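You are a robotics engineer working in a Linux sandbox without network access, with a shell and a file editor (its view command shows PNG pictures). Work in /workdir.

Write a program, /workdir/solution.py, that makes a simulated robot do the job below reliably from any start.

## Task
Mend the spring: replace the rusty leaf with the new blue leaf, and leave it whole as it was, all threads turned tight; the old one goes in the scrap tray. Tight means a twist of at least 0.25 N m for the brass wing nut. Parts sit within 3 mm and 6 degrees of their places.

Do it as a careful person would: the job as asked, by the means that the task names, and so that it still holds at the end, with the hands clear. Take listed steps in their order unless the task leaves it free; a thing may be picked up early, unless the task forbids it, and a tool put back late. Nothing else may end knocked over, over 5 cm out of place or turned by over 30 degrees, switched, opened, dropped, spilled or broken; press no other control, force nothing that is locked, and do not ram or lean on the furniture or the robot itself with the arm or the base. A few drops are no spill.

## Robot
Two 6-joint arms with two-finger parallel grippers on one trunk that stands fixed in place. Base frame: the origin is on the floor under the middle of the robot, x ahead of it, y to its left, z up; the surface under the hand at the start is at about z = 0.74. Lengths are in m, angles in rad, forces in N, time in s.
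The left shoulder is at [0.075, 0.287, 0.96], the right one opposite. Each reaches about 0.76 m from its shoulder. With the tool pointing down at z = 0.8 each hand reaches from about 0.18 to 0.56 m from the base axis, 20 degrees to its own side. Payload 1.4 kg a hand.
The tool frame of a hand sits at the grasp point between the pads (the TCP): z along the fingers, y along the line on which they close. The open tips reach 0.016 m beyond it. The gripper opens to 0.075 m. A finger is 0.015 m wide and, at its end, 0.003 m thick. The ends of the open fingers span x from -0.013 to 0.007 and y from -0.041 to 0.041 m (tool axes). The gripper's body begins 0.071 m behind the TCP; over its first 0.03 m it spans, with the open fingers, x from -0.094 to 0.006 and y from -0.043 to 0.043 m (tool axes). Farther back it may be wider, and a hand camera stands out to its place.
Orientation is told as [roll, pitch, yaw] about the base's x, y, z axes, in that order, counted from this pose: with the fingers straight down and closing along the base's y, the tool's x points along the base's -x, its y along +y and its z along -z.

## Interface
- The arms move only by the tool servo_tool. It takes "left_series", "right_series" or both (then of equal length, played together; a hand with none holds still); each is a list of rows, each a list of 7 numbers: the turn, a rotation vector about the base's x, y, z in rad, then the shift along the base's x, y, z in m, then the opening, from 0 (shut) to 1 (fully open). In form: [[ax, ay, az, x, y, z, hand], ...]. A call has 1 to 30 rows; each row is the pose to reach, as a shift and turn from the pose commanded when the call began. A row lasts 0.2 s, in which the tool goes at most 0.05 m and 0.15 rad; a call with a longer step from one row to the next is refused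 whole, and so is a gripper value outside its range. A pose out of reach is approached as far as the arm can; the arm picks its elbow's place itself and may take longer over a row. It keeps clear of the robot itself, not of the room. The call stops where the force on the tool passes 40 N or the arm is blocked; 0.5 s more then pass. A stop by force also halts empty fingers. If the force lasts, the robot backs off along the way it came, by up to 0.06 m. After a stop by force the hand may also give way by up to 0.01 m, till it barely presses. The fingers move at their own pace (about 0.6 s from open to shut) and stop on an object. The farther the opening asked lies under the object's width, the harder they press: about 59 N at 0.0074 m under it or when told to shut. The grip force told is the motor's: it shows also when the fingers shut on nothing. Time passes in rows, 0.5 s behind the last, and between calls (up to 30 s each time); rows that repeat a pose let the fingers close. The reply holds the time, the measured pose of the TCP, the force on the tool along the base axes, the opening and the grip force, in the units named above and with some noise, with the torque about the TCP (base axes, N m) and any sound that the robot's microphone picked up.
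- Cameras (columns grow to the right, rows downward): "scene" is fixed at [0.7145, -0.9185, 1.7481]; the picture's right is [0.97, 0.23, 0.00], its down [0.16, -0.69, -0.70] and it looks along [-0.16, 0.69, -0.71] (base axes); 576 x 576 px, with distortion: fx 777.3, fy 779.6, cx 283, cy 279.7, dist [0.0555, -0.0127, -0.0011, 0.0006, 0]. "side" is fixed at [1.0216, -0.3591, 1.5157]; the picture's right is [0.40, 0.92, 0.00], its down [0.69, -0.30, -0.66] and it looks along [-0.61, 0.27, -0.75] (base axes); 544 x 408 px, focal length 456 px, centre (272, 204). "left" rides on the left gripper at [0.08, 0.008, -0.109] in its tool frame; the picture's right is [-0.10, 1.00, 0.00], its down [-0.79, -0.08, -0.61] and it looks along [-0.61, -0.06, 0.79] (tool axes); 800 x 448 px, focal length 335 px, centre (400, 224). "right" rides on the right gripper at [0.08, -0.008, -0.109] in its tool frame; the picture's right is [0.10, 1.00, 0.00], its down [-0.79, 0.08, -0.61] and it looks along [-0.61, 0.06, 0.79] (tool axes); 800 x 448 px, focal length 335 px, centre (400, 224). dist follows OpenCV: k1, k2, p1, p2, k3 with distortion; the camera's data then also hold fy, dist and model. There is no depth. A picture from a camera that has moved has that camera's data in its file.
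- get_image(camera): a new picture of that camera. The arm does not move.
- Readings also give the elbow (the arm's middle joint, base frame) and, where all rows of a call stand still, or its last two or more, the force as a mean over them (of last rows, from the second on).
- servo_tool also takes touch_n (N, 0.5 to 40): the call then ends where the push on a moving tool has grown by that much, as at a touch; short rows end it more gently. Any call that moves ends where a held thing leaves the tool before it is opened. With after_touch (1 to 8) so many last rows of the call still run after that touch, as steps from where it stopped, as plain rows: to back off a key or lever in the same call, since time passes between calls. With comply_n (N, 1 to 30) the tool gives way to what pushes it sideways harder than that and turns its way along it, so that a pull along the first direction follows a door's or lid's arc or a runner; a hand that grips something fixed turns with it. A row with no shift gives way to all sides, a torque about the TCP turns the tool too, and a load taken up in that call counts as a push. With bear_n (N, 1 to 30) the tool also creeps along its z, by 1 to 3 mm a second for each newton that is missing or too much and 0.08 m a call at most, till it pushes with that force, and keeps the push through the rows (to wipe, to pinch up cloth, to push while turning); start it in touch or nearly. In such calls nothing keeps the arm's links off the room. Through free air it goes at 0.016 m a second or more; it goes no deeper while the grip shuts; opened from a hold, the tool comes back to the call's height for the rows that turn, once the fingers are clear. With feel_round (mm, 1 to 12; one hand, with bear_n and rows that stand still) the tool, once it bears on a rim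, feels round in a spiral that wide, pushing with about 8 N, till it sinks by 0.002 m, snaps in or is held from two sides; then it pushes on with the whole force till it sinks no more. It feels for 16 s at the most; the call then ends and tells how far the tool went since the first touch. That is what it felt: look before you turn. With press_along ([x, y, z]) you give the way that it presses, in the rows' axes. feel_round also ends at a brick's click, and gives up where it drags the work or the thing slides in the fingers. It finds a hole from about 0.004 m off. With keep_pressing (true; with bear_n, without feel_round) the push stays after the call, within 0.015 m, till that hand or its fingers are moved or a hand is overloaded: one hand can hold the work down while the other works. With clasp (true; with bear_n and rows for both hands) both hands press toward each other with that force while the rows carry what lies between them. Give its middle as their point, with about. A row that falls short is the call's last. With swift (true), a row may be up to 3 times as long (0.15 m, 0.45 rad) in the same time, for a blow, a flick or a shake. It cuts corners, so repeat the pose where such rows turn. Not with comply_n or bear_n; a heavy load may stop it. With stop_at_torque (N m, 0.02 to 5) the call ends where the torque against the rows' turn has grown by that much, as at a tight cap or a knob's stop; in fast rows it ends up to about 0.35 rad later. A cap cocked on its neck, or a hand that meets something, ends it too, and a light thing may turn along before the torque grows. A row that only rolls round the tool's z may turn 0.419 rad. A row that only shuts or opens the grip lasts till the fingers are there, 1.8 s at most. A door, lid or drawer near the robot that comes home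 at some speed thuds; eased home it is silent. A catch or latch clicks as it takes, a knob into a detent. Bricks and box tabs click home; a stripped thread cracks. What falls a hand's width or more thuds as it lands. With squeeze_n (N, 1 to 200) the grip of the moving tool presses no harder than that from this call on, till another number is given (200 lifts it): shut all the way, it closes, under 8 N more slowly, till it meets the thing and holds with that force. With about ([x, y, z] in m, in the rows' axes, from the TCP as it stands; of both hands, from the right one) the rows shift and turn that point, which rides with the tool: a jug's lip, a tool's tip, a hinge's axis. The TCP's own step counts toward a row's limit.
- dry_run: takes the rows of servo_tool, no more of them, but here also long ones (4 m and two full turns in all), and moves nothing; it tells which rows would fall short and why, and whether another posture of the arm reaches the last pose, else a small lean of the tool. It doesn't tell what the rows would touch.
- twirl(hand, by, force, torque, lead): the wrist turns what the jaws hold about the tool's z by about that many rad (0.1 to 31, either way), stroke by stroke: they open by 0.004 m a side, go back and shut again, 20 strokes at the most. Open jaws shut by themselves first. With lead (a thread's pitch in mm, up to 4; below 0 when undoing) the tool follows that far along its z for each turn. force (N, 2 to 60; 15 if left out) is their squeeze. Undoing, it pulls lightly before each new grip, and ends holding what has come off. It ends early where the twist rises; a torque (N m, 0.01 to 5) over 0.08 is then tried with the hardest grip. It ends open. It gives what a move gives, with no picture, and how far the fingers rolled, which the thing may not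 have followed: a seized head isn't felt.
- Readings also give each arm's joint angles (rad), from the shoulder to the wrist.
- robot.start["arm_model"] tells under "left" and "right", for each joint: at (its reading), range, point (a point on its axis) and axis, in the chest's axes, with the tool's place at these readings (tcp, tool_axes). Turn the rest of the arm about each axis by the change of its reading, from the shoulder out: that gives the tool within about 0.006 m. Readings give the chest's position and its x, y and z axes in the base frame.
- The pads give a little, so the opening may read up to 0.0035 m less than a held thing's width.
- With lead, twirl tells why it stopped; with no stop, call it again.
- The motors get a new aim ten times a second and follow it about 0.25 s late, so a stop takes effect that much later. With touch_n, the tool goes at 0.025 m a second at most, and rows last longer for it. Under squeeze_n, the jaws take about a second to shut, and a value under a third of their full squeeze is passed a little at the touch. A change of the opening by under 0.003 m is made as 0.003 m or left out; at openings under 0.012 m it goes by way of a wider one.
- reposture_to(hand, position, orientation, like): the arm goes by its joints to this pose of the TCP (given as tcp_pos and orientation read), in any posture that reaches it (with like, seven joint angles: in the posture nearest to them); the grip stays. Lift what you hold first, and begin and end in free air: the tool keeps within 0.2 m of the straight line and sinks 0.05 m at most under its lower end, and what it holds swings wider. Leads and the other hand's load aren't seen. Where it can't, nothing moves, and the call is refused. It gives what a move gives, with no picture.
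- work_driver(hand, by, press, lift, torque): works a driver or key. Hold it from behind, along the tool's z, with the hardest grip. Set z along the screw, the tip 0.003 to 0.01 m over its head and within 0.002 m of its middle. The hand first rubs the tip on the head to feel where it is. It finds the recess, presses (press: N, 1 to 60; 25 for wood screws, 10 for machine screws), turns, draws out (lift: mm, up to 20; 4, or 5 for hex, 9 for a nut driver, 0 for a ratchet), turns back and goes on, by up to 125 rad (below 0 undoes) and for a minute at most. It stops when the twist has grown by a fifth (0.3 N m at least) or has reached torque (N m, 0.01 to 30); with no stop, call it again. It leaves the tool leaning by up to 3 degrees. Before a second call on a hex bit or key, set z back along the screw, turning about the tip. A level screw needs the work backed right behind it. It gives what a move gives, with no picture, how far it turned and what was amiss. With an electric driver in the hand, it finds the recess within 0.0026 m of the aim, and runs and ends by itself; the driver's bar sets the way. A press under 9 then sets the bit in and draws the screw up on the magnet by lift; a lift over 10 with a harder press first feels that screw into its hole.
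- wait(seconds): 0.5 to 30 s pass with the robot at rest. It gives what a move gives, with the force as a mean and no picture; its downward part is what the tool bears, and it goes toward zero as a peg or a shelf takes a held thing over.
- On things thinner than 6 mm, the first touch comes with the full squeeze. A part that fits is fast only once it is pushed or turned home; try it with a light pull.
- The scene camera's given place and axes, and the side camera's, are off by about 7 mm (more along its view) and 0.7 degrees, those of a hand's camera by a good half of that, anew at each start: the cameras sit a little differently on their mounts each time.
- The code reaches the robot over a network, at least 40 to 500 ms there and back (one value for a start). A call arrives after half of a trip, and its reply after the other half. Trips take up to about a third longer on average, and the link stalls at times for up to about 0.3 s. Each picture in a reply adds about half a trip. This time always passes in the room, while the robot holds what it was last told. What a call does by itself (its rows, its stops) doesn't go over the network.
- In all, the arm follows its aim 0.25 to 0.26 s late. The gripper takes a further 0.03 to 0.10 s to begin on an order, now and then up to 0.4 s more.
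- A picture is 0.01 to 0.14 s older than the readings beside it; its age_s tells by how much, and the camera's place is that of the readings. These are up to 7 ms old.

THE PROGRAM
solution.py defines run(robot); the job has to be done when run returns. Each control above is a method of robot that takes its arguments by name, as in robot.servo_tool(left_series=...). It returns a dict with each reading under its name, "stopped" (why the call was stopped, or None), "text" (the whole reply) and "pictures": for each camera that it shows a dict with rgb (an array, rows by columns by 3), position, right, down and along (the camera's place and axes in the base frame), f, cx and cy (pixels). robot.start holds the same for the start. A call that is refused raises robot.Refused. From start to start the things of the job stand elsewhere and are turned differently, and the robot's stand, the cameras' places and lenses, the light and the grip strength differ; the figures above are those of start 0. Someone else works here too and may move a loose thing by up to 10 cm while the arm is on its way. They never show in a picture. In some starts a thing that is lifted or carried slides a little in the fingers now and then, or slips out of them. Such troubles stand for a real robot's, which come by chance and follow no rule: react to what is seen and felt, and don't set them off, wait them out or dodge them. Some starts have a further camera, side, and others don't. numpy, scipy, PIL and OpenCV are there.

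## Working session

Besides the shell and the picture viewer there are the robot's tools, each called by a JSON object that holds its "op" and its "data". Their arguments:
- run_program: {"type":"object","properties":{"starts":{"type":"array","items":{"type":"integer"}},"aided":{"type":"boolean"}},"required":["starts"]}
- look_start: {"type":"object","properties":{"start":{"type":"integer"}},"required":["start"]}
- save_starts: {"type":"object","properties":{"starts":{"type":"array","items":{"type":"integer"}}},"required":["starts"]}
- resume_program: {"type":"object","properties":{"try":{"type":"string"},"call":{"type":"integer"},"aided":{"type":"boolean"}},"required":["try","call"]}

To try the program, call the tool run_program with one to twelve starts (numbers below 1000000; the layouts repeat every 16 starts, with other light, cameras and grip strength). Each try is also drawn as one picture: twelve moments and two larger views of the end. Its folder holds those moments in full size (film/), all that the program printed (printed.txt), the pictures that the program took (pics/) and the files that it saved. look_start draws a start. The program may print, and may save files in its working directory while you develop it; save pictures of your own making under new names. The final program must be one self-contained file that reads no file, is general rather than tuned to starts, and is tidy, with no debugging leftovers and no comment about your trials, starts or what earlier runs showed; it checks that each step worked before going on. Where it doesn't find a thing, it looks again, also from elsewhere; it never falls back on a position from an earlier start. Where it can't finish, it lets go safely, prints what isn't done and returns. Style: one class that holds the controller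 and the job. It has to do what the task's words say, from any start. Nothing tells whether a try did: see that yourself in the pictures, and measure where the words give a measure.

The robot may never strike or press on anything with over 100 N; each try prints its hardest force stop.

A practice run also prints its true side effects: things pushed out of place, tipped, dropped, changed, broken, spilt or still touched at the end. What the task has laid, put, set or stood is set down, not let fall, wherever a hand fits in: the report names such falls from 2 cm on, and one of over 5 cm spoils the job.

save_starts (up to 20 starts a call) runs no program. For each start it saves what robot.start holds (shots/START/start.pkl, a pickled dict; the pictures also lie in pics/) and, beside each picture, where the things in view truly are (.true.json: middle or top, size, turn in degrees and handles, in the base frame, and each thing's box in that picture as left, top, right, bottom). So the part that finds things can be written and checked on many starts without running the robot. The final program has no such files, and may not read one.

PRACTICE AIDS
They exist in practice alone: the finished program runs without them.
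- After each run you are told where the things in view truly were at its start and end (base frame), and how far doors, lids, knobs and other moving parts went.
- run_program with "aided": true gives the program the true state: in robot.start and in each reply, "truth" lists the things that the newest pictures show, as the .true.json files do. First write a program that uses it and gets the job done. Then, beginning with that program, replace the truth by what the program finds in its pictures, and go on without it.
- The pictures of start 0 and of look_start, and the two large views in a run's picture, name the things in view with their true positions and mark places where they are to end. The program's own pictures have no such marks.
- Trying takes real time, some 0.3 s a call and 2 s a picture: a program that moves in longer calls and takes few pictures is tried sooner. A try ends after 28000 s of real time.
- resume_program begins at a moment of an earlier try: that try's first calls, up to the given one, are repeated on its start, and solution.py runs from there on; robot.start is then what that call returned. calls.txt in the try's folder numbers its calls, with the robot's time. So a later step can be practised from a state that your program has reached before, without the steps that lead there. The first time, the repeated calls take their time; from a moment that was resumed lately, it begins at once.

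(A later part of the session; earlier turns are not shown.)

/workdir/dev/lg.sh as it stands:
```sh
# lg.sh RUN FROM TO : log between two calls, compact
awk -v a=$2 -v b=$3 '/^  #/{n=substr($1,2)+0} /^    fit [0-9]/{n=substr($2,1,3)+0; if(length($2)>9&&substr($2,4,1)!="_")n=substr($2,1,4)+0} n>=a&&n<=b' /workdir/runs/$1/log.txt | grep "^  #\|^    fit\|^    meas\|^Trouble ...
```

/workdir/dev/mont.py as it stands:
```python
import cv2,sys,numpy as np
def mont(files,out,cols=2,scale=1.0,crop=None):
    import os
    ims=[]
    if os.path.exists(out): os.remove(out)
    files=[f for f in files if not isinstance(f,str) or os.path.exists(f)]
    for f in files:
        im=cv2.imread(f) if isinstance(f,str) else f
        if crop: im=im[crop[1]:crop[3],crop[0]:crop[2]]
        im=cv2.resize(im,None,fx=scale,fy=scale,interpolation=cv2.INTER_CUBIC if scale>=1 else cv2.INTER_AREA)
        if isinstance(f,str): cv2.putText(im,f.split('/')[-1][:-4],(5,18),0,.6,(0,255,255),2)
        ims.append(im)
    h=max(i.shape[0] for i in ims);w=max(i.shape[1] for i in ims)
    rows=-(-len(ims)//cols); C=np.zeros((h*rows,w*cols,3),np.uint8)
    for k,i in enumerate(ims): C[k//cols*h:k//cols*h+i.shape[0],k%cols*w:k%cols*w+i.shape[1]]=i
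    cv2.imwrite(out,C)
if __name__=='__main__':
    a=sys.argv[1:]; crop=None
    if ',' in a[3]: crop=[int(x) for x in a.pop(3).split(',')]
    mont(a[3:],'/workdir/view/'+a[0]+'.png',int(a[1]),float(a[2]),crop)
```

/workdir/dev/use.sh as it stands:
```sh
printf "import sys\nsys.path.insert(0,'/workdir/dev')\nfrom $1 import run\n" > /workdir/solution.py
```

{"op": "run_program", "data": {"starts": [400,401,402,403,404,405,406,407,408,409,410,411]}}

```text
start 400: the program ran to its end; ended at 1209 s after 562 calls; force stops 0; side effects: none; picture: runs/043_start400/film.png
truly, at the start (base frame, m): long black leaf middle [0.47, 0.046, 0.804], turned -45.0 degrees; blue leaf middle [0.281, 0.096, 0.749], turned -50.0 degrees; short black leaf middle [0.47, 0.046, 0.826], turned -45.0 degrees; red clip pin middle [0.389, 0.118, 0.824], turned -45.0 degrees; red clip pin middle [0.542, -0.035, 0.824], turned -45.0 degrees; brass wing nut middle [0.47, 0.046, 0.844], turned -45.0 degrees; rusty leaf middle [0.47, 0.046, 0.815], turned -45.0 degrees; scrap top [0.566, -0.24, 0.744], turned -45.0 degrees; scrap tray middle [0.566, -0.24, 0.752], turned -45.0 degrees
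truly, at the end (base frame, m): long black leaf middle [0.47, 0.046, 0.804], turned -45.0 degrees; blue leaf middle [0.47, 0.046, 0.815], turned -45.0 degrees; short black leaf middle [0.47, 0.045, 0.826], turned -45.0 degrees; red clip pin middle [0.389, 0.118, 0.824], turned -45.0 degrees; red clip pin middle [0.541, -0.036, 0.824], turned -45.0 degrees; brass wing nut middle [0.47, 0.046, 0.844], turned 30.0 degrees; rusty leaf middle [0.553, -0.23, 0.753], turned 139.0 degrees; scrap top [0.566, -0.24, 0.744], turned -45.0 degrees; scrap tray middle [0.566, -0.24, 0.752], turned -45.0 degrees; leaflet middle [0.69, 0.267, 0.873], turned -39.0 degrees
The spring is mended.

start 401: the program ran to its end; ended at 1123 s after 521 calls; force stops 0; side effects: none; picture: runs/043_start401/film.png
truly, at the start (base frame, m): long black leaf middle [0.435, 0.223, 0.804], turned -45.0 degrees; blue leaf middle [0.24, 0.177, 0.749], turned -36.0 degrees; short black leaf middle [0.435, 0.223, 0.826], turned -45.0 degrees; red clip pin middle [0.354, 0.294, 0.824], turned -45.0 degrees; red clip pin middle [0.507, 0.142, 0.824], turned -45.0 degrees; brass wing nut middle [0.435, 0.223, 0.844], turned -45.0 degrees; rusty leaf middle [0.435, 0.223, 0.815], turned -45.0 degrees; scrap top [0.53, -0.064, 0.744], turned -45.0 degrees; scrap tray middle [0.53, -0.064, 0.752], turned -45.0 degrees; leaflet middle [0.594, 0.416, 0.873], turned -63.0 degrees
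truly, at the end (base frame, m): long black leaf middle [0.435, 0.223, 0.804], turned -45.0 degrees; blue leaf middle [0.435, 0.223, 0.815], turned -45.0 degrees; short black leaf middle [0.434, 0.223, 0.826], turned -45.0 degrees; red clip pin middle [0.353, 0.295, 0.824], turned -45.0 degrees; red clip pin middle [0.507, 0.142, 0.824], turned -45.0 degrees; brass wing nut middle [0.435, 0.223, 0.844], turned 51.0 degrees; rusty leaf middle [0.526, -0.058, 0.753], turned -45.0 degrees; scrap top [0.53, -0.064, 0.744], turned -45.0 degrees; leaflet middle [0.594, 0.416, 0.873], turned -63.0 degrees
The spring is mended.

start 402: the program ran to its end; ended at 1173 s after 545 calls; force stops 0; side effects: none; picture: runs/043_start402/film.png
truly, at the start (base frame, m): long black leaf middle [0.4, 0.187, 0.804], turned -45.0 degrees; blue leaf middle [0.267, 0.146, 0.749], turned -37.0 degrees; short black leaf middle [0.4, 0.187, 0.826], turned -45.0 degrees; red clip pin middle [0.318, 0.259, 0.824], turned -45.0 degrees; red clip pin middle [0.471, 0.106, 0.824], turned -45.0 degrees; brass wing nut middle [0.4, 0.187, 0.844], turned -45.0 degrees; rusty leaf middle [0.4, 0.187, 0.815], turned -45.0 degrees; scrap top [0.495, -0.099, 0.744], turned -45.0 degrees; leaflet middle [0.5, 0.342, 0.873], turned -57.0 degrees; scrap tray middle [0.495, -0.099, 0.752], turned -45.0 degrees
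truly, at the end (base frame, m): long black leaf middle [0.4, 0.187, 0.804], turned -45.0 degrees; blue leaf middle [0.4, 0.188, 0.815], turned -45.0 degrees; short black leaf middle [0.4, 0.187, 0.826], turned -45.0 degrees; red clip pin middle [0.318, 0.26, 0.824], turned -45.0 degrees; red clip pin middle [0.471, 0.107, 0.824], turned -45.0 degrees; brass wing nut middle [0.4, 0.187, 0.844], turned 42.0 degrees; rusty leaf middle [0.49, -0.094, 0.753], turned -45.0 degrees; scrap top [0.495, -0.099, 0.744], turned -45.0 degrees; leaflet middle [0.5, 0.342, 0.873], turned -57.0 degrees; scrap tray middle [0.495, -0.099, 0.752], turned -45.0 degrees
Trouble: the left pin is not well between the fingers
The spring is mended.

start 403: the program ran to its end; ended at 1250 s after 548 calls; force stops 0; side effects: none; picture: runs/043_start403/film.png
truly, at the start (base frame, m): long black leaf middle [0.47, 0.258, 0.804], turned -45.0 degrees; blue leaf middle [0.209, 0.439, 0.749], turned -51.0 degrees; short black leaf middle [0.47, 0.258, 0.826], turned -45.0 degrees; red clip pin middle [0.389, 0.33, 0.824], turned -45.0 degrees; red clip pin middle [0.542, 0.177, 0.824], turned -45.0 degrees; brass wing nut middle [0.47, 0.258, 0.844], turned -45.0 degrees; rusty leaf middle [0.47, 0.258, 0.815], turned -45.0 degrees; scrap top [0.566, -0.028, 0.744], turned -45.0 degrees; leaflet middle [0.561, 0.487, 0.873], turned -66.0 degrees; scrap tray middle [0.566, -0.028, 0.752], turned -45.0 degrees
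truly, at the end (base frame, m): long black leaf middle [0.47, 0.258, 0.804], turned -45.0 degrees; blue leaf middle [0.47, 0.258, 0.815], turned -45.0 degrees; short black leaf middle [0.47, 0.258, 0.826], turned -45.0 degrees; red clip pin middle [0.389, 0.33, 0.824], turned -45.0 degrees; red clip pin middle [0.542, 0.177, 0.824], turned -45.0 degrees; brass wing nut middle [0.47, 0.258, 0.844], turned 51.0 degrees; rusty leaf middle [0.56, -0.023, 0.753], turned -45.0 degrees; scrap top [0.566, -0.028, 0.744], turned -45.0 degrees; leaflet middle [0.561, 0.487, 0.873], turned -66.0 degrees
The spring is mended.

start 404: the program ran to its end; ended at 1235 s after 506 calls; force stops 0; side effects: none; picture: runs/043_start404/film.png
truly, at the start (base frame, m): long black leaf middle [0.435, 0.223, 0.804], turned -45.0 degrees; blue leaf middle [0.305, 0.289, 0.749], turned -139.0 degrees; short black leaf middle [0.435, 0.223, 0.826], turned -45.0 degrees; red clip pin middle [0.354, 0.294, 0.824], turned -45.0 degrees; red clip pin middle [0.507, 0.142, 0.824], turned -45.0 degrees; brass wing nut middle [0.435, 0.223, 0.844], turned -45.0 degrees; rusty leaf middle [0.435, 0.223, 0.815], turned -45.0 degrees; scrap top [0.53, -0.064, 0.744], turned -45.0 degrees; scrap tray middle [0.53, -0.064, 0.752], turned -45.0 degrees; leaflet middle [0.662, 0.426, 0.873], turned -35.0 degrees
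truly, at the end (base frame, m): long black leaf middle [0.435, 0.223, 0.804], turned -45.0 degrees; blue leaf middle [0.435, 0.222, 0.815], turned 135.0 degrees; short black leaf middle [0.435, 0.223, 0.826], turned -45.0 degrees; red clip pin middle [0.354, 0.295, 0.824], turned -45.0 degrees; red clip pin middle [0.506, 0.142, 0.824], turned -45.0 degrees; brass wing nut middle [0.435, 0.223, 0.844], turned 47.0 degrees; rusty leaf middle [0.52, -0.055, 0.753], turned -45.0 degrees; scrap top [0.53, -0.064, 0.744], turned -45.0 degrees; leaflet middle [0.662, 0.426, 0.873], turned -35.0 degrees
The spring is mended.

start 405: the program ran to its end; ended at 1378 s after 649 calls; force stops 0; side effects: none; picture: runs/043_start405/film.png
truly, at the start (base frame, m): long black leaf middle [0.399, 0.117, 0.804], turned -45.0 degrees; blue leaf middle [0.277, 0.191, 0.749], turned 37.0 degrees; short black leaf middle [0.399, 0.117, 0.826], turned -45.0 degrees; red clip pin middle [0.318, 0.189, 0.824], turned -45.0 degrees; red clip pin middle [0.471, 0.036, 0.824], turned -45.0 degrees; brass wing nut middle [0.399, 0.117, 0.844], turned -45.0 degrees; rusty leaf middle [0.399, 0.117, 0.815], turned -45.0 degrees; scrap top [0.426, -0.066, 0.744], turned 144.0 degrees; scrap tray middle [0.426, -0.066, 0.752], turned 144.0 degrees; leaflet middle [0.524, 0.386, 0.873], turned -43.0 degrees
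truly, at the end (base frame, m): long black leaf middle [0.4, 0.117, 0.804], turned -45.0 degrees; blue leaf middle [0.4, 0.117, 0.815], turned 135.0 degrees; short black leaf middle [0.399, 0.116, 0.826], turned -44.0 degrees; red clip pin middle [0.504, 0.13, 0.747], turned -134.0 degrees; red clip pin middle [0.38, -0.147, 0.747], turned -104.0 degrees; brass wing nut middle [0.399, 0.117, 0.844], turned 13.0 degrees; rusty leaf middle [0.412, -0.058, 0.753], turned -36.0 degrees; scrap top [0.426, -0.066, 0.744], turned 144.0 degrees; leaflet middle [0.524, 0.386, 0.873], turned -43.0 degrees; scrap tray middle [0.426, -0.066, 0.752], turned 144.0 degrees
Trouble: the nut jams above its seat
Trouble: the nut jams above its seat
Trouble: the nut jams above its seat
Trouble: the nut jams above its seat
Trouble: the nut jams above its seat
Trouble: the nut jams above its seat
Trouble: the nut jams above its seat
Trouble: the nut jams above its seat
Trouble: the nut jams above its seat
Trouble: the nut jams above its seat
Trouble: the nut jams above its seat
Trouble: the nut jams above its seat
Not done: screw the nut tight; put in the left pin; put in the right pin; move the hands clear

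start 406: the program ran to its end; ended at 792 s after 351 calls; force stops 0; side effects: none; picture: runs/043_start406/film.png
truly, at the start (base frame, m): long black leaf middle [0.47, 0.046, 0.804], turned -45.0 degrees; blue leaf middle [0.255, 0.145, 0.749], turned -39.0 degrees; short black leaf middle [0.47, 0.046, 0.826], turned -45.0 degrees; red clip pin middle [0.389, 0.118, 0.824], turned -45.0 degrees; red clip pin middle [0.542, -0.035, 0.824], turned -45.0 degrees; brass wing nut middle [0.47, 0.046, 0.844], turned -45.0 degrees; rusty leaf middle [0.47, 0.046, 0.815], turned -45.0 degrees; scrap top [0.566, -0.24, 0.744], turned -45.0 degrees; scrap tray middle [0.566, -0.24, 0.752], turned -45.0 degrees
truly, at the end (base frame, m): long black leaf middle [0.47, 0.046, 0.804], turned -45.0 degrees; blue leaf middle [0.47, 0.046, 0.815], turned -45.0 degrees; short black leaf middle [0.47, 0.045, 0.826], turned -45.0 degrees; red clip pin middle [0.418, -0.028, 0.747], turned 15.0 degrees; red clip pin middle [0.43, -0.222, 0.747], turned -120.0 degrees; brass wing nut middle [0.557, -0.02, 0.756], turned -82.0 degrees; rusty leaf middle [0.553, -0.232, 0.753], turned 139.0 degrees; scrap top [0.566, -0.24, 0.744], turned -45.0 degrees; scrap tray middle [0.566, -0.24, 0.752], turned -45.0 degrees
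Trouble: stopped in row 5 (left hand): the held thing left the tool; the commanded pose is now the measured one
Trouble: no hand can get at the nut
Trouble: no hand can get at the nut
Trouble: no hand can get at the nut
Trouble: no hand can get at the nut
Trouble: no hand can get at the nut
Trouble: no hand can get at the nut
Trouble: no hand can get at the nut
Trouble: no hand can get at the nut
Trouble: no hand can get at the nut
Trouble: no hand can get at the nut
Trouble: no hand can get at the nut
Trouble: no hand can get at the nut
Not done: screw the nut tight; put in the left pin; put in the right pin; move the hands clear

start 407: the program ran to its end; ended at 1044 s after 490 calls; force stops 0; side effects: none; picture: runs/043_start407/film.png
truly, at the start (base frame, m): long black leaf middle [0.435, 0.152, 0.804], turned -45.0 degrees; blue leaf middle [0.343, 0.187, 0.749], turned -132.0 degrees; short black leaf middle [0.435, 0.152, 0.826], turned -45.0 degrees; red clip pin middle [0.354, 0.224, 0.824], turned -45.0 degrees; red clip pin middle [0.507, 0.071, 0.824], turned -45.0 degrees; brass wing nut middle [0.435, 0.152, 0.844], turned -45.0 degrees; rusty leaf middle [0.435, 0.152, 0.815], turned -45.0 degrees; scrap top [0.53, -0.134, 0.744], turned -45.0 degrees; scrap tray middle [0.53, -0.134, 0.752], turned -45.0 degrees; leaflet middle [0.614, 0.338, 0.873], turned -46.0 degrees
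truly, at the end (base frame, m): long black leaf middle [0.435, 0.152, 0.804], turned -45.0 degrees; blue leaf middle [0.434, 0.153, 0.815], turned -45.0 degrees; short black leaf middle [0.435, 0.152, 0.826], turned -45.0 degrees; red clip pin middle [0.354, 0.224, 0.824], turned -45.0 degrees; red clip pin middle [0.506, 0.071, 0.824], turned -45.0 degrees; brass wing nut middle [0.435, 0.152, 0.844], turned 42.0 degrees; rusty leaf middle [0.518, -0.124, 0.753], turned -45.0 degrees; scrap top [0.53, -0.134, 0.744], turned -45.0 degrees; leaflet middle [0.614, 0.338, 0.873], turned -46.0 degrees; scrap tray middle [0.53, -0.134, 0.752], turned -45.0 degrees
Trouble: stopped in row 9 (left hand): the held thing left the tool; the commanded pose is now the measured one
The spring is mended.

start 408: the program ran to its end; ended at 1047 s after 484 calls; force stops 0; side effects: none; picture: runs/043_start408/film.png
truly, at the start (base frame, m): long black leaf middle [0.4, 0.187, 0.804], turned -45.0 degrees; blue leaf middle [0.348, 0.264, 0.749], turned -133.0 degrees; short black leaf middle [0.4, 0.187, 0.826], turned -45.0 degrees; red clip pin middle [0.318, 0.259, 0.824], turned -45.0 degrees; red clip pin middle [0.471, 0.106, 0.824], turned -45.0 degrees; brass wing nut middle [0.4, 0.187, 0.844], turned -45.0 degrees; rusty leaf middle [0.4, 0.187, 0.815], turned -45.0 degrees; scrap top [0.495, -0.099, 0.744], turned -45.0 degrees; scrap tray middle [0.495, -0.099, 0.752], turned -45.0 degrees; leaflet middle [0.651, 0.402, 0.873], turned -46.0 degrees
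truly, at the end (base frame, m): long black leaf middle [0.4, 0.187, 0.804], turned -45.0 degrees; blue leaf middle [0.4, 0.188, 0.815], turned 135.0 degrees; short black leaf middle [0.399, 0.188, 0.826], turned -45.0 degrees; red clip pin middle [0.318, 0.259, 0.824], turned -45.0 degrees; red clip pin middle [0.471, 0.107, 0.824], turned -45.0 degrees; brass wing nut middle [0.4, 0.187, 0.844], turned 35.0 degrees; rusty leaf middle [0.482, -0.086, 0.753], turned -45.0 degrees; scrap top [0.495, -0.099, 0.744], turned -45.0 degrees; leaflet middle [0.651, 0.402, 0.873], turned -46.0 degrees; scrap tray middle [0.495, -0.099, 0.752], turned -45.0 degrees
The spring is mended.

start 409: the program ran to its end; ended at 1222 s after 559 calls; force stops 0; side effects: none; picture: runs/043_start409/film.png
truly, at the start (base frame, m): long black leaf middle [0.47, 0.117, 0.804], turned -45.0 degrees; blue leaf middle [0.263, 0.12, 0.749], turned -48.0 degrees; short black leaf middle [0.47, 0.117, 0.826], turned -45.0 degrees; red clip pin middle [0.389, 0.188, 0.824], turned -45.0 degrees; red clip pin middle [0.542, 0.036, 0.824], turned -45.0 degrees; brass wing nut middle [0.47, 0.117, 0.844], turned -45.0 degrees; rusty leaf middle [0.47, 0.117, 0.815], turned -45.0 degrees; scrap top [0.566, -0.17, 0.744], turned -45.0 degrees; scrap tray middle [0.566, -0.17, 0.752], turned -45.0 degrees; leaflet middle [0.581, 0.308, 0.873], turned -25.0 degrees
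truly, at the end (base frame, m): long black leaf middle [0.47, 0.117, 0.804], turned -45.0 degrees; blue leaf middle [0.47, 0.117, 0.815], turned -45.0 degrees; short black leaf middle [0.47, 0.117, 0.826], turned -45.0 degrees; red clip pin middle [0.389, 0.189, 0.824], turned -45.0 degrees; red clip pin middle [0.542, 0.036, 0.824], turned -45.0 degrees; brass wing nut middle [0.47, 0.117, 0.844], turned -77.0 degrees; rusty leaf middle [0.564, -0.162, 0.753], turned 139.0 degrees; scrap top [0.566, -0.17, 0.744], turned -45.0 degrees; leaflet middle [0.581, 0.308, 0.873], turned -25.0 degrees; scrap tray middle [0.566, -0.17, 0.752], turned -45.0 degrees
The spring is mended.

start 410: the program ran to its end; ended at 2803 s after 1621 calls; force stops 0; side effects: none; picture: runs/043_start410/film.png
truly, at the start (base frame, m): long black leaf middle [0.47, 0.046, 0.804], turned -45.0 degrees; blue leaf middle [0.259, 0.111, 0.749], turned -38.0 degrees; short black leaf middle [0.47, 0.046, 0.826], turned -45.0 degrees; red clip pin middle [0.389, 0.118, 0.824], turned -45.0 degrees; red clip pin middle [0.542, -0.035, 0.824], turned -45.0 degrees; brass wing nut middle [0.47, 0.046, 0.844], turned -45.0 degrees; rusty leaf middle [0.47, 0.046, 0.815], turned -45.0 degrees; scrap top [0.566, -0.24, 0.744], turned -45.0 degrees; scrap tray middle [0.566, -0.24, 0.752], turned -45.0 degrees; leaflet middle [0.594, 0.259, 0.873], turned -45.0 degrees
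truly, at the end (base frame, m): long black leaf middle [0.47, 0.046, 0.804], turned -45.0 degrees; blue leaf middle [0.47, 0.047, 0.815], turned -45.0 degrees; short black leaf middle [0.47, 0.046, 0.826], turned -45.0 degrees; red clip pin middle [0.389, 0.118, 0.824], turned -45.0 degrees; red clip pin middle [0.542, -0.035, 0.824], turned -44.0 degrees; brass wing nut middle [0.47, 0.046, 0.844], turned -146.0 degrees; rusty leaf middle [0.551, -0.228, 0.753], turned -41.0 degrees; scrap top [0.566, -0.24, 0.744], turned -45.0 degrees; leaflet middle [0.594, 0.259, 0.873], turned -45.0 degrees; scrap tray middle [0.566, -0.24, 0.752], turned -45.0 degrees
Trouble: something is in the right hand's way
Trouble: something is in the right hand's way
Trouble: the rusty leaf doesn't come down
Trouble: the blue leaf doesn't go in
Trouble: the blue leaf doesn't go in
Trouble: the nut can't be brought to its place
Trouble: the nut can't be brought to its place
Trouble: stopped in row 7 (right hand): the held thing left the tool; the commanded pose is now the measured one
Trouble: the nut can't be brought to its place
The spring is mended.

start 411: the program ran to its end; ended at 1075 s after 433 calls; force stops 0; side effects: none; picture: runs/043_start411/film.png
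truly, at the start (base frame, m): long black leaf middle [0.4, 0.258, 0.804], turned -45.0 degrees; blue leaf middle [0.169, 0.404, 0.749], turned -62.0 degrees; short black leaf middle [0.4, 0.258, 0.826], turned -45.0 degrees; red clip pin middle [0.318, 0.33, 0.824], turned -45.0 degrees; red clip pin middle [0.471, 0.177, 0.824], turned -45.0 degrees; brass wing nut middle [0.4, 0.258, 0.844], turned -45.0 degrees; rusty leaf middle [0.4, 0.258, 0.815], turned -45.0 degrees; scrap top [0.422, 0.081, 0.744], turned -43.0 degrees; leaflet middle [0.491, 0.47, 0.873], turned -65.0 degrees; scrap tray middle [0.422, 0.081, 0.752], turned -43.0 degrees
truly, at the end (base frame, m): long black leaf middle [0.399, 0.258, 0.804], turned -45.0 degrees; blue leaf middle [0.338, 0.518, 0.749], turned -68.0 degrees; short black leaf middle [0.178, 0.654, 0.76], turned 27.0 degrees; red clip pin middle [0.143, 0.663, 0.747], turned 118.0 degrees; red clip pin middle [0.366, 0.016, 0.747], turned -121.0 degrees; brass wing nut middle [0.282, 0.242, 0.752], turned -58.0 degrees; rusty leaf middle [0.178, 0.654, 0.749], turned 27.0 degrees; scrap top [0.422, 0.081, 0.744], turned -43.0 degrees; leaflet middle [0.492, 0.471, 0.873], turned -65.0 degrees; scrap tray middle [0.422, 0.081, 0.752], turned -43.0 degrees
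Trouble: the rusty leaf is not where it was
Trouble: the rusty leaf is not where it was
Trouble: the rusty leaf is not where it was
Trouble: the rusty leaf is not where it was
Trouble: the rusty leaf is not where it was
Trouble: the rusty leaf is not where it was
Trouble: the rusty leaf is not where it was
Trouble: the rusty leaf is not where it was
Trouble: the rusty leaf is not where it was
Trouble: the rusty leaf is not where it was
Trouble: the rusty leaf is not where it was
Trouble: the rusty leaf is not where it was
Not done: put the rusty leaf in the tray; put on the blue leaf; put on the short leaf; screw the nut tight; put in the left pin; put in the right pin; move the hands clear
```

```bash
cd /workdir; cp solution.py sol_v1.py; for n in 405 406 411; do ls runs/043_start$n/pics/*.png | tail -4 | tr '\n' ' '; echo; done; python3 dev/mont.py m 3 0.7 $(ls runs/043_start405/pics/*.png | tail -3) $(ls runs/043_start406/pics/*.png | tail -3) $(ls runs/043_start411/pics/*.png | tail -3)
```

```text
runs/043_start405/pics/665_left.png runs/043_start405/pics/682_left.png runs/043_start405/pics/685_left.png runs/043_start405/pics/702_left.png 
runs/043_start406/pics/385_right.png runs/043_start406/pics/388_right.png runs/043_start406/pics/392_right.png runs/043_start406/pics/395_right.png 
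runs/043_start411/pics/474_right.png runs/043_start411/pics/475_left.png runs/043_start411/pics/476_side.png runs/043_start411/pics/478_left.png 
```

View /workdir/view/m.png

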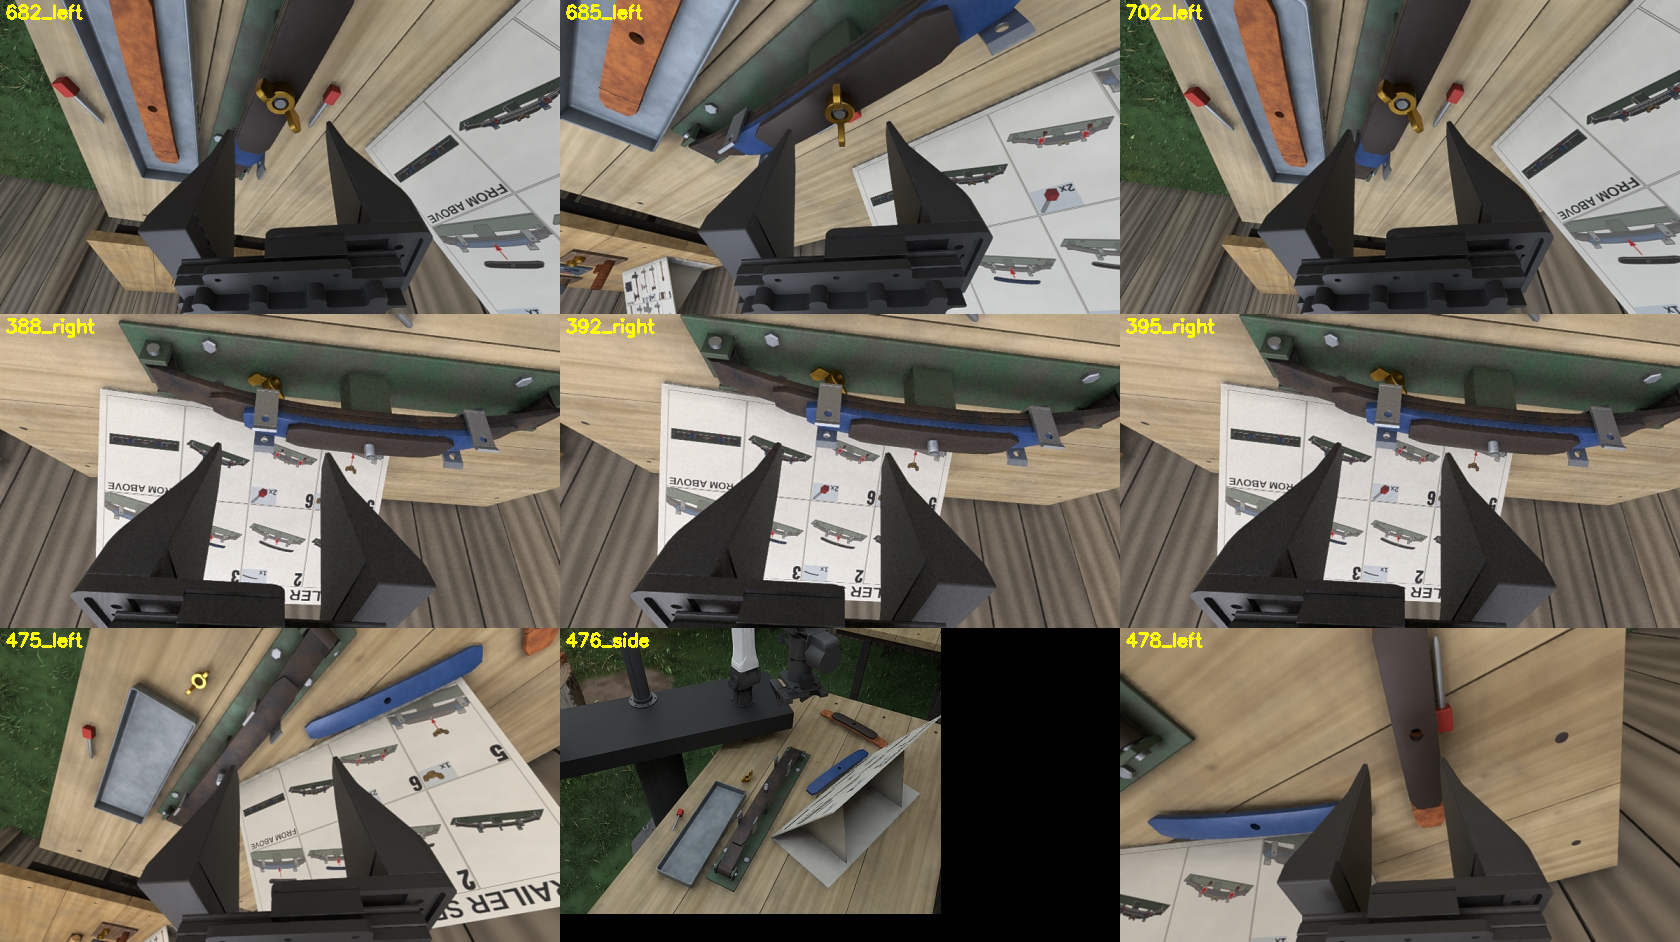

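```bash
cd /workdir; sh dev/use.sh k; cat dev/drop.txt
```

```text
0 0
```

{"op": "run_program", "data": {"starts": [405,406,410,411,412,413,414,415]}}

```text
start 405: the program ran to its end; ended at 1123 s after 466 calls; force stops 1, the hardest at 40 N; side effects: none; picture: runs/044_start405/film.png
truly, at the start (base frame, m): long black leaf middle [0.399, 0.117, 0.804], turned -45.0 degrees; blue leaf middle [0.277, 0.191, 0.749], turned 37.0 degrees; short black leaf middle [0.399, 0.117, 0.826], turned -45.0 degrees; red clip pin middle [0.318, 0.189, 0.824], turned -45.0 degrees; red clip pin middle [0.471, 0.036, 0.824], turned -45.0 degrees; brass wing nut middle [0.399, 0.117, 0.844], turned -45.0 degrees; rusty leaf middle [0.399, 0.117, 0.815], turned -45.0 degrees; scrap top [0.426, -0.066, 0.744], turned 144.0 degrees; scrap tray middle [0.426, -0.066, 0.752], turned 144.0 degrees; leaflet middle [0.524, 0.386, 0.873], turned -43.0 degrees
truly, at the end (base frame, m): long black leaf middle [0.399, 0.117, 0.804], turned -45.0 degrees; blue leaf middle [0.399, 0.116, 0.815], turned 135.0 degrees; short black leaf middle [0.399, 0.117, 0.826], turned -45.0 degrees; red clip pin middle [0.319, 0.188, 0.824], turned -45.0 degrees; red clip pin middle [0.471, 0.036, 0.824], turned -45.0 degrees; brass wing nut middle [0.399, 0.117, 0.844], turned 29.0 degrees; rusty leaf middle [0.412, -0.058, 0.753], turned -36.0 degrees; scrap top [0.426, -0.066, 0.744], turned 144.0 degrees; leaflet middle [0.524, 0.386, 0.873], turned -43.0 degrees; scrap tray middle [0.426, -0.066, 0.752], turned 144.0 degrees
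0:#13 1:#27 2:#41 3:#60 4:#174 5:#190 6:#210 7:#238 8:#265 9:#386 10:#424 11:#465 12:#466 t=1122 real=903

start 406: the program ran to its end; ended at 1180 s after 561 calls; force stops 0; side effects: none; picture: runs/044_start406/film.png
truly, at the start (base frame, m): long black leaf middle [0.47, 0.046, 0.804], turned -45.0 degrees; blue leaf middle [0.255, 0.145, 0.749], turned -39.0 degrees; short black leaf middle [0.47, 0.046, 0.826], turned -45.0 degrees; red clip pin middle [0.389, 0.118, 0.824], turned -45.0 degrees; red clip pin middle [0.542, -0.035, 0.824], turned -45.0 degrees; brass wing nut middle [0.47, 0.046, 0.844], turned -45.0 degrees; rusty leaf middle [0.47, 0.046, 0.815], turned -45.0 degrees; scrap top [0.566, -0.24, 0.744], turned -45.0 degrees; scrap tray middle [0.566, -0.24, 0.752], turned -45.0 degrees
truly, at the end (base frame, m): long black leaf middle [0.47, 0.046, 0.804], turned -45.0 degrees; blue leaf middle [0.469, 0.046, 0.815], turned -45.0 degrees; short black leaf middle [0.47, 0.046, 0.826], turned -45.0 degrees; red clip pin middle [0.389, 0.118, 0.824], turned -45.0 degrees; red clip pin middle [0.542, -0.035, 0.824], turned -44.0 degrees; brass wing nut middle [0.47, 0.046, 0.844], turned 33.0 degrees; rusty leaf middle [0.551, -0.23, 0.753], turned 139.0 degrees; scrap top [0.566, -0.24, 0.744], turned -45.0 degrees; scrap tray middle [0.566, -0.24, 0.752], turned -45.0 degrees
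0:#13 1:#26 2:#42 3:#58 4:#202 5:#217 6:#256 7:#292 8:#318 9:#476 10:#517 11:#560 12:#561 t=1180 real=1003

start 410: the program ran to its end; ended at 1977 s after 1073 calls; force stops 0; side effects: none; picture: runs/044_start410/film.png
truly, at the start (base frame, m): long black leaf middle [0.47, 0.046, 0.804], turned -45.0 degrees; blue leaf middle [0.259, 0.111, 0.749], turned -38.0 degrees; short black leaf middle [0.47, 0.046, 0.826], turned -45.0 degrees; red clip pin middle [0.389, 0.118, 0.824], turned -45.0 degrees; red clip pin middle [0.542, -0.035, 0.824], turned -45.0 degrees; brass wing nut middle [0.47, 0.046, 0.844], turned -45.0 degrees; rusty leaf middle [0.47, 0.046, 0.815], turned -45.0 degrees; scrap top [0.566, -0.24, 0.744], turned -45.0 degrees; scrap tray middle [0.566, -0.24, 0.752], turned -45.0 degrees; leaflet middle [0.594, 0.259, 0.873], turned -45.0 degrees
truly, at the end (base frame, m): long black leaf middle [0.47, 0.046, 0.804], turned -45.0 degrees; blue leaf middle [0.47, 0.047, 0.815], turned -45.0 degrees; short black leaf middle [0.469, 0.046, 0.826], turned -45.0 degrees; red clip pin middle [0.389, 0.118, 0.824], turned -45.0 degrees; red clip pin middle [0.542, -0.034, 0.824], turned -45.0 degrees; brass wing nut middle [0.47, 0.046, 0.844], turned 29.0 degrees; rusty leaf middle [0.554, -0.228, 0.753], turned 139.0 degrees; scrap top [0.566, -0.24, 0.744], turned -45.0 degrees; leaflet middle [0.594, 0.259, 0.873], turned -45.0 degrees; scrap tray middle [0.566, -0.24, 0.752], turned -45.0 degrees
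0:#13 [#46 something is in the right hand's way] [#81 something is in the right hand's way] 1:#99 2:#114 3:#130 4:#265 5:#280 [#318 no hand can get at the rusty leaf] 6:#358 7:#393 8:#427 [#529 the nut can't be brought to its place] [#634 the nut can't be brought to its place] [#739 the nut can't be brought to its place] [#765 stopped in row 9 (left hand): the held thing left the tool; the commanded pose is now the ] [#832 stopped in row 5 (left hand): the held thing left the tool; the commanded pose is now the ] 9:#986 10:#1021 11:#1072 12:#1073 t=1977 real=1661

start 411: the program ran to its end; ended at 1028 s after 477 calls; force stops 0; side effects: none; picture: runs/044_start411/film.png
truly, at the start (base frame, m): long black leaf middle [0.4, 0.258, 0.804], turned -45.0 degrees; blue leaf middle [0.169, 0.404, 0.749], turned -62.0 degrees; short black leaf middle [0.4, 0.258, 0.826], turned -45.0 degrees; red clip pin middle [0.318, 0.33, 0.824], turned -45.0 degrees; red clip pin middle [0.471, 0.177, 0.824], turned -45.0 degrees; brass wing nut middle [0.4, 0.258, 0.844], turned -45.0 degrees; rusty leaf middle [0.4, 0.258, 0.815], turned -45.0 degrees; scrap top [0.422, 0.081, 0.744], turned -43.0 degrees; leaflet middle [0.491, 0.47, 0.873], turned -65.0 degrees; scrap tray middle [0.422, 0.081, 0.752], turned -43.0 degrees
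truly, at the end (base frame, m): long black leaf middle [0.4, 0.258, 0.804], turned -45.0 degrees; blue leaf middle [0.4, 0.258, 0.815], turned -45.0 degrees; short black leaf middle [0.399, 0.258, 0.826], turned -45.0 degrees; red clip pin middle [0.319, 0.33, 0.824], turned -45.0 degrees; red clip pin middle [0.471, 0.177, 0.824], turned -46.0 degrees; brass wing nut middle [0.4, 0.258, 0.844], turned 59.0 degrees; rusty leaf middle [0.419, 0.084, 0.753], turned -46.0 degrees; scrap top [0.422, 0.081, 0.744], turned -43.0 degrees; leaflet middle [0.491, 0.47, 0.873], turned -65.0 degrees; scrap tray middle [0.422, 0.081, 0.752], turned -43.0 degrees
0:#13 1:#28 2:#42 3:#61 4:#181 5:#196 6:#215 7:#248 8:#273 9:#398 10:#433 11:#476 12:#477 t=1028 real=860

start 412: the program ran to its end; ended at 1257 s after 515 calls; force stops 0; side effects: none; picture: runs/044_start412/film.png
truly, at the start (base frame, m): long black leaf middle [0.435, 0.152, 0.804], turned -45.0 degrees; blue leaf middle [0.264, 0.213, 0.749], turned -48.0 degrees; short black leaf middle [0.435, 0.152, 0.826], turned -45.0 degrees; red clip pin middle [0.354, 0.224, 0.824], turned -45.0 degrees; red clip pin middle [0.507, 0.071, 0.824], turned -45.0 degrees; brass wing nut middle [0.435, 0.152, 0.844], turned -45.0 degrees; rusty leaf middle [0.435, 0.152, 0.815], turned -45.0 degrees; scrap top [0.53, -0.134, 0.744], turned -45.0 degrees; scrap tray middle [0.53, -0.134, 0.752], turned -45.0 degrees; leaflet middle [0.626, 0.35, 0.873], turned -53.0 degrees
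truly, at the end (base frame, m): long black leaf middle [0.435, 0.152, 0.804], turned -45.0 degrees; blue leaf middle [0.435, 0.152, 0.815], turned -45.0 degrees; short black leaf middle [0.436, 0.152, 0.826], turned -45.0 degrees; red clip pin middle [0.353, 0.224, 0.824], turned -45.0 degrees; red clip pin middle [0.507, 0.071, 0.824], turned -44.0 degrees; brass wing nut middle [0.435, 0.152, 0.844], turned 39.0 degrees; rusty leaf middle [0.52, -0.125, 0.753], turned -45.0 degrees; scrap top [0.53, -0.134, 0.744], turned -45.0 degrees; leaflet middle [0.626, 0.35, 0.873], turned -53.0 degrees; scrap tray middle [0.53, -0.134, 0.752], turned -45.0 degrees
0:#13 1:#13 2:#31 3:#46 4:#158 5:#174 6:#192 7:#256 8:#287 9:#415 10:#471 11:#514 12:#515 t=1257 real=1056

start 413: the program ran to its end; ended at 770 s after 348 calls; force stops 0; side effects: none; picture: runs/044_start413/film.png
truly, at the start (base frame, m): long black leaf middle [0.47, 0.046, 0.804], turned -45.0 degrees; blue leaf middle [0.24, 0.139, 0.749], turned -52.0 degrees; short black leaf middle [0.47, 0.046, 0.826], turned -45.0 degrees; red clip pin middle [0.389, 0.118, 0.824], turned -45.0 degrees; red clip pin middle [0.542, -0.035, 0.824], turned -45.0 degrees; brass wing nut middle [0.47, 0.046, 0.844], turned -45.0 degrees; rusty leaf middle [0.47, 0.046, 0.815], turned -45.0 degrees; scrap top [0.566, -0.24, 0.744], turned -45.0 degrees; leaflet middle [0.565, 0.268, 0.873], turned -25.0 degrees; scrap tray middle [0.566, -0.24, 0.752], turned -45.0 degrees
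truly, at the end (base frame, m): long black leaf middle [0.47, 0.046, 0.804], turned -45.0 degrees; blue leaf middle [0.251, 0.074, 0.749], turned -73.0 degrees; short black leaf middle [0.531, 0.151, 0.753], turned -36.0 degrees; red clip pin middle [0.342, -0.132, 0.747], turned -135.0 degrees; red clip pin middle [0.431, -0.222, 0.747], turned -121.0 degrees; brass wing nut middle [0.339, -0.061, 0.752], turned -60.0 degrees; rusty leaf middle [0.497, 0.08, 0.794], turned -68.0 degrees; scrap top [0.566, -0.24, 0.744], turned -45.0 degrees; leaflet middle [0.567, 0.271, 0.873], turned -26.0 degrees; scrap tray middle [0.566, -0.24, 0.752], turned -45.0 degrees
0:#13 1:#29 2:#45 3:#59 4:#193 [#207 the short leaf doesn't come down] [#215 the short leaf doesn't come down] [#223 the short leaf doesn't come down] [#238 the short leaf is not well between the fingers] [#250 the short leaf is not well between the fingers] [#265 the short leaf is not well between the fingers] [#279 the short leaf is not well between the fingers] [#289 the short leaf is not where it was] [#296 the short leaf is not where it was] [#302 the short leaf is not where it was] [#317 something is in the left hand's way] [#328 the short leaf is not well between the fingers] [#339 the short leaf is not where it was] [#345 the short leaf is not where it was] t=770 real=691

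start 414: the program ran to its end; ended at 1892 s after 962 calls; force stops 0; side effects: none; picture: runs/044_start414/film.png
truly, at the start (base frame, m): long black leaf middle [0.435, 0.081, 0.804], turned -45.0 degrees; blue leaf middle [0.255, 0.15, 0.749], turned -65.0 degrees; short black leaf middle [0.435, 0.081, 0.826], turned -45.0 degrees; red clip pin middle [0.354, 0.153, 0.824], turned -45.0 degrees; red clip pin middle [0.507, 0.0, 0.824], turned -45.0 degrees; brass wing nut middle [0.435, 0.081, 0.844], turned -45.0 degrees; rusty leaf middle [0.435, 0.081, 0.815], turned -45.0 degrees; scrap top [0.53, -0.205, 0.744], turned -45.0 degrees; scrap tray middle [0.53, -0.205, 0.752], turned -45.0 degrees; leaflet middle [0.602, 0.306, 0.873], turned -51.0 degrees
truly, at the end (base frame, m): long black leaf middle [0.435, 0.081, 0.804], turned -45.0 degrees; blue leaf middle [0.435, 0.082, 0.815], turned -45.0 degrees; short black leaf middle [0.435, 0.081, 0.826], turned -45.0 degrees; red clip pin middle [0.354, 0.152, 0.824], turned -45.0 degrees; red clip pin middle [0.506, 0.001, 0.824], turned -45.0 degrees; brass wing nut middle [0.435, 0.081, 0.844], turned 33.0 degrees; rusty leaf middle [0.513, -0.192, 0.753], turned 139.0 degrees; scrap top [0.53, -0.205, 0.744], turned -45.0 degrees; leaflet middle [0.602, 0.306, 0.873], turned -51.0 degrees; scrap tray middle [0.53, -0.205, 0.752], turned -45.0 degrees
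0:#13 1:#13 2:#32 3:#47 4:#168 5:#184 [#211 stopped in row 6 (right hand): the held thing left the tool; the commanded pose is now the] 6:#238 [#378 the blue leaf doesn't go in] [#523 the blue leaf doesn't go in] 7:#624 8:#663 9:#814 10:#867 [#873 something is in the right hand's way] [#882 something is in the right hand's way] [#889 something is in the right hand's way] [#899 something is in the right hand's way] [#904 something is in the right hand's way] 11:#961 12:#962 t=1892 real=1495

start 415: the program ran to its end; ended at 1273 s after 635 calls; force stops 0; side effects: none; picture: runs/044_start415/film.png
truly, at the start (base frame, m): long black leaf middle [0.47, 0.046, 0.804], turned -45.0 degrees; blue leaf middle [0.305, 0.108, 0.749], turned -49.0 degrees; short black leaf middle [0.47, 0.046, 0.826], turned -45.0 degrees; red clip pin middle [0.389, 0.118, 0.824], turned -45.0 degrees; red clip pin middle [0.542, -0.035, 0.824], turned -45.0 degrees; brass wing nut middle [0.47, 0.046, 0.844], turned -45.0 degrees; rusty leaf middle [0.47, 0.046, 0.815], turned -45.0 degrees; scrap top [0.566, -0.24, 0.744], turned -45.0 degrees; scrap tray middle [0.566, -0.24, 0.752], turned -45.0 degrees
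truly, at the end (base frame, m): long black leaf middle [0.47, 0.046, 0.804], turned -45.0 degrees; blue leaf middle [0.469, 0.046, 0.815], turned -45.0 degrees; short black leaf middle [0.47, 0.045, 0.826], turned -45.0 degrees; red clip pin middle [0.389, 0.118, 0.824], turned -45.0 degrees; red clip pin middle [0.542, -0.035, 0.824], turned -44.0 degrees; brass wing nut middle [0.47, 0.046, 0.844], turned 32.0 degrees; rusty leaf middle [0.554, -0.231, 0.753], turned 139.0 degrees; scrap top [0.566, -0.24, 0.744], turned -45.0 degrees; scrap tray middle [0.566, -0.24, 0.752], turned -45.0 degrees; leaflet middle [0.639, 0.173, 0.873], turned -45.0 degrees
0:#13 1:#13 2:#34 3:#51 4:#187 5:#205 6:#244 7:#277 8:#381 9:#544 10:#589 11:#634 12:#635 t=1273 real=1084
```

```bash
cd /workdir; sh dev/lg.sh 044_start413 193 207 150 | head -30; echo; for r in runs/04[04]_start*; do echo -n "${r#runs/} "; awk '/=== step 5/{f=1} f&&/meas short leaf/{n++; if(n==1) printf "%s | ", $0; if(n==2){sub(/.*in hand/,""); printf "%s", $0}} f&&/^  #.* -> \(/{l=$0} f&&/open .* 0 ->/&&!g{g=1; sub(/.*-> \(/,"(",l); sub(/ M .*/,"",l); printf "%s ", l} n==2{exit}' $r/log.txt | sed 's/  */ /g;s/meas short leaf//'; echo; done
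```

```text
fit 193 stand n 440 s0.85 a0.74 [3.6 1.8 0.7 | 0.42 -1.18 -0.39]
fit 193 nut n 154 s0.93 a0.79 [-0.0 -3.6 -0.0 | -0.04 0.15 0.52]
meas nut 0.74 (-15.6 -171.5 -0.0 | -0.0 0.2 -14.6) 
=== step 5 take off the short leaf
#194 l -> (-4 0 127) off [2.0 1.1 2.8] F [ 2 -0 1] w 53.5 
fit 195 stand n 301 s0.88 a0.78 [0.1 0.7 0.2 | -0.53 -0.47 0.47]
fit 195 short leaf n 240 s0.97 a0.89 [0.3 0.1 -0.0 | -0.25 0.17 0.13]
meas short leaf 0.87 (0.3 0.1 92.0 | -0.2 0.2 0.1) 
#196 l -> (-4 0 103) off [-0.4 0.1 -0.4] F [ 1 -0 1] w 53.5 
#197 open left 0 -> 34.8 f 59
#198 l -> (-5 0 137) off [0.2 -0.2 -20.5] F [ 2 1 -12] w 34.8 
#199 l -> (-5 0 137) off [-0.3 0.2 -13.0] F [ 4 -0 -12] w 34.8 
#200 l -> (-5 0 137) off [-0.2 -0.1 -9.2] F [ 4 1 -12] w 34.8 
#201 l -> (-33 95 46) off [0.4 4.6 10.9] F [-2 0 1] w 34.8 
fit 202 stand n 619 s0.55 a0.12 [-0.8 0.3 7.3 | 0.07 0.21 1.59]
fit 202 short leaf n 255 s0.93 a0.82 [-1.0 0.0 0.9 | 1.38 3.93 0.19]
meas short leaf 0.76 (-28.3 100.6 48.1 | 2.4 3.3 15.9) in hand (-0.0 0.0 9.4 | -178.5 -28.8 179.7)
#203 l -> (-32 95 51) off [-0.5 6.9 5.5] F [ 4 3 -1] w 34.8 
#204 l -> (-33 95 50) off [0.0 6.3 4.6] F [0 3 1] w 34.8 
#205 l -> (-32 95 49) off [0.1 5.4 4.6] F [-1 3 2] w 34.8 
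#206 l -> (-32 95 47) off [0.1 5.6 3.8] F [-2 4 1] w 34.8 
#207 l -> (-33 95 45) off [0.7 5.1 3.5] F [-1 3 3] w 34.8 
Trouble: the short leaf doesn't come down

040_start304   0.84 (0.7 0.0 92.1 | 0.4 0.2 0.1) | (-4 -0 103) off [0.4 -0.3 0.3 | 0.05 0.10 -0.00] F [-1. -0. -2.] (3.0 -0.1 11.0 | -178.7 -24.9 179.6)
040_start307   0.76 (-0.3 0.1 92.1 | -0.4 -0.2 0.0) | (-1 0 103) off [0.2 0.6 0.5 | 0.15 -0.02 -0.25] F [ 0. -0. 1.] (1.7 -0.0 10.0 | 179.9 -10.3 179.9)
040_start308   0.88 (1.0 0.0 91.8 | 0.0 0.3 0.0) | (3 0 102) off [0.2 1.2 0.8 | 0.22 -0.15 0.11] F [1. 0. 1.] (4.2 0.0 12.3 | -180.0 1.2 -179.8)
040_start309   0.90 (0.7 0.0 91.6 | 0.1 0.1 0.0) | (0 0 102) off [-0.6 -0.4 0.2 | 0.13 -0.00 0.01] F [-1. -1. 1.] (1.4 -0.1 10.9 | 179.7 -10.0 179.7)
040_start310   0.83 (-0.3 0.1 92.7 | 0.5 0.1 0.0) | (-5 -0 104) off [-0.5 0.1 0.9 | 0.12 -0.00 0.10] F [ 0. -0. 2.] (0.0 0.3 12.2 | -179.8 -25.1 179.9)
040_start311   0.88 (0.5 0.0 91.9 | -0.0 0.1 0.0) | (0 0 103) off [0.8 -0.1 -0.2 | 0.25 -0.23 -0.17] F [1. 1. 2.] meas short leaf 0.91 (0.2 2.7 92.5 | -0.4 -0.1 -0.1) 
040_start312   0.91 (0.1 0.0 92.1 | 0.0 0.0 -0.0) | (2 0 102) off [2.0 0.1 0.1 | -0.07 -0.14 0.18] F [-0. -0. 1.] (3.9 0.1 9.3 | 179.7 -0.3 -179.8)
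040_start314 
040_start317   0.85 (-0.3 0.1 92.4 | 0.2 0.1 0.1) | (-5 0 104) off [0.3 0.1 -0.7 | -0.06 0.07 0.03] F [2. 1. 0.] (-0.1 0.1 11.4 | 179.6 -25.0 179.7)
040_start318   0.88 (0.5 0.0 92.3 | -0.1 0.3 0.1) | (-2 0 103) off [0.0 -0.4 0.0 | -0.09 0.12 -0.02] F [-4. -1. 1.] meas short leaf 0.00 (0.0 0.0 92.0 | 0.0 0.0 0.0) 
044_start405   0.87 (0.9 0.1 92.2 | -0.2 0.4 0.1) | (-3 0 103) off [-0.5 0.3 -0.5 | 0.02 0.37 -0.05] F [ 1. -1. 2.] (0.7 -0.1 10.6 | -179.4 -24.5 -179.9)
044_start406   0.84 (-0.1 0.0 92.5 | -0.1 0.3 -0.0) | (-4 0 104) off [-0.1 0.0 0.2 | -0.00 0.27 -0.05] F [ 0. -0. 2.] (1.1 0.1 12.1 | -179.6 -24.6 179.6)
044_start410   0.83 (-0.0 0.1 92.6 | 0.5 0.1 0.1) | (-6 0 104) off [0.6 0.0 0.5 | -0.11 0.15 0.05] F [-0. 0. 2.] (0.3 -0.0 12.9 | -179.2 -31.1 179.9)
044_start411   0.90 (0.3 0.0 92.1 | -0.0 0.1 0.0) | (3 0 102) off [-0.7 -0.4 -0.0 | 0.18 0.05 -0.06] F [ 1. -0. 1.] (2.0 0.1 9.1 | 179.7 -0.2 -179.9)
044_start412   0.87 (0.6 0.0 92.4 | 0.2 0.3 -0.0) | (0 0 103) off [0.6 -1.1 0.0 | -0.17 0.02 -0.29] F [1. 1. 2.] (2.1 -0.1 9.1 | -179.8 -9.8 179.8)
044_start413   0.87 (0.3 0.1 92.0 | -0.2 0.2 0.1) | (-4 0 103) off [-0.4 0.1 -0.4 | -0.08 0.25 -0.25] F [ 1. -0. 1.] (-0.0 0.0 9.4 | -178.5 -28.8 179.7)
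044_start414   0.90 (0.1 0.1 92.4 | -0.3 0.2 0.0) | (-2 0 104) off [0.8 0.8 0.6 | 0.01 -0.12 -0.12] F [-0. -0. 1.] (2.0 0.0 10.9 | -179.5 -17.9 179.9)
044_start415   0.84 (0.6 -0.1 92.0 | 0.4 0.2 -0.1) | (-4 -0 103) off [0.5 -0.2 0.5 | -0.08 0.02 -0.03] F [-1. -0. 1.] (1.3 0.1 10.9 | 179.8 -25.1 179.8)
```

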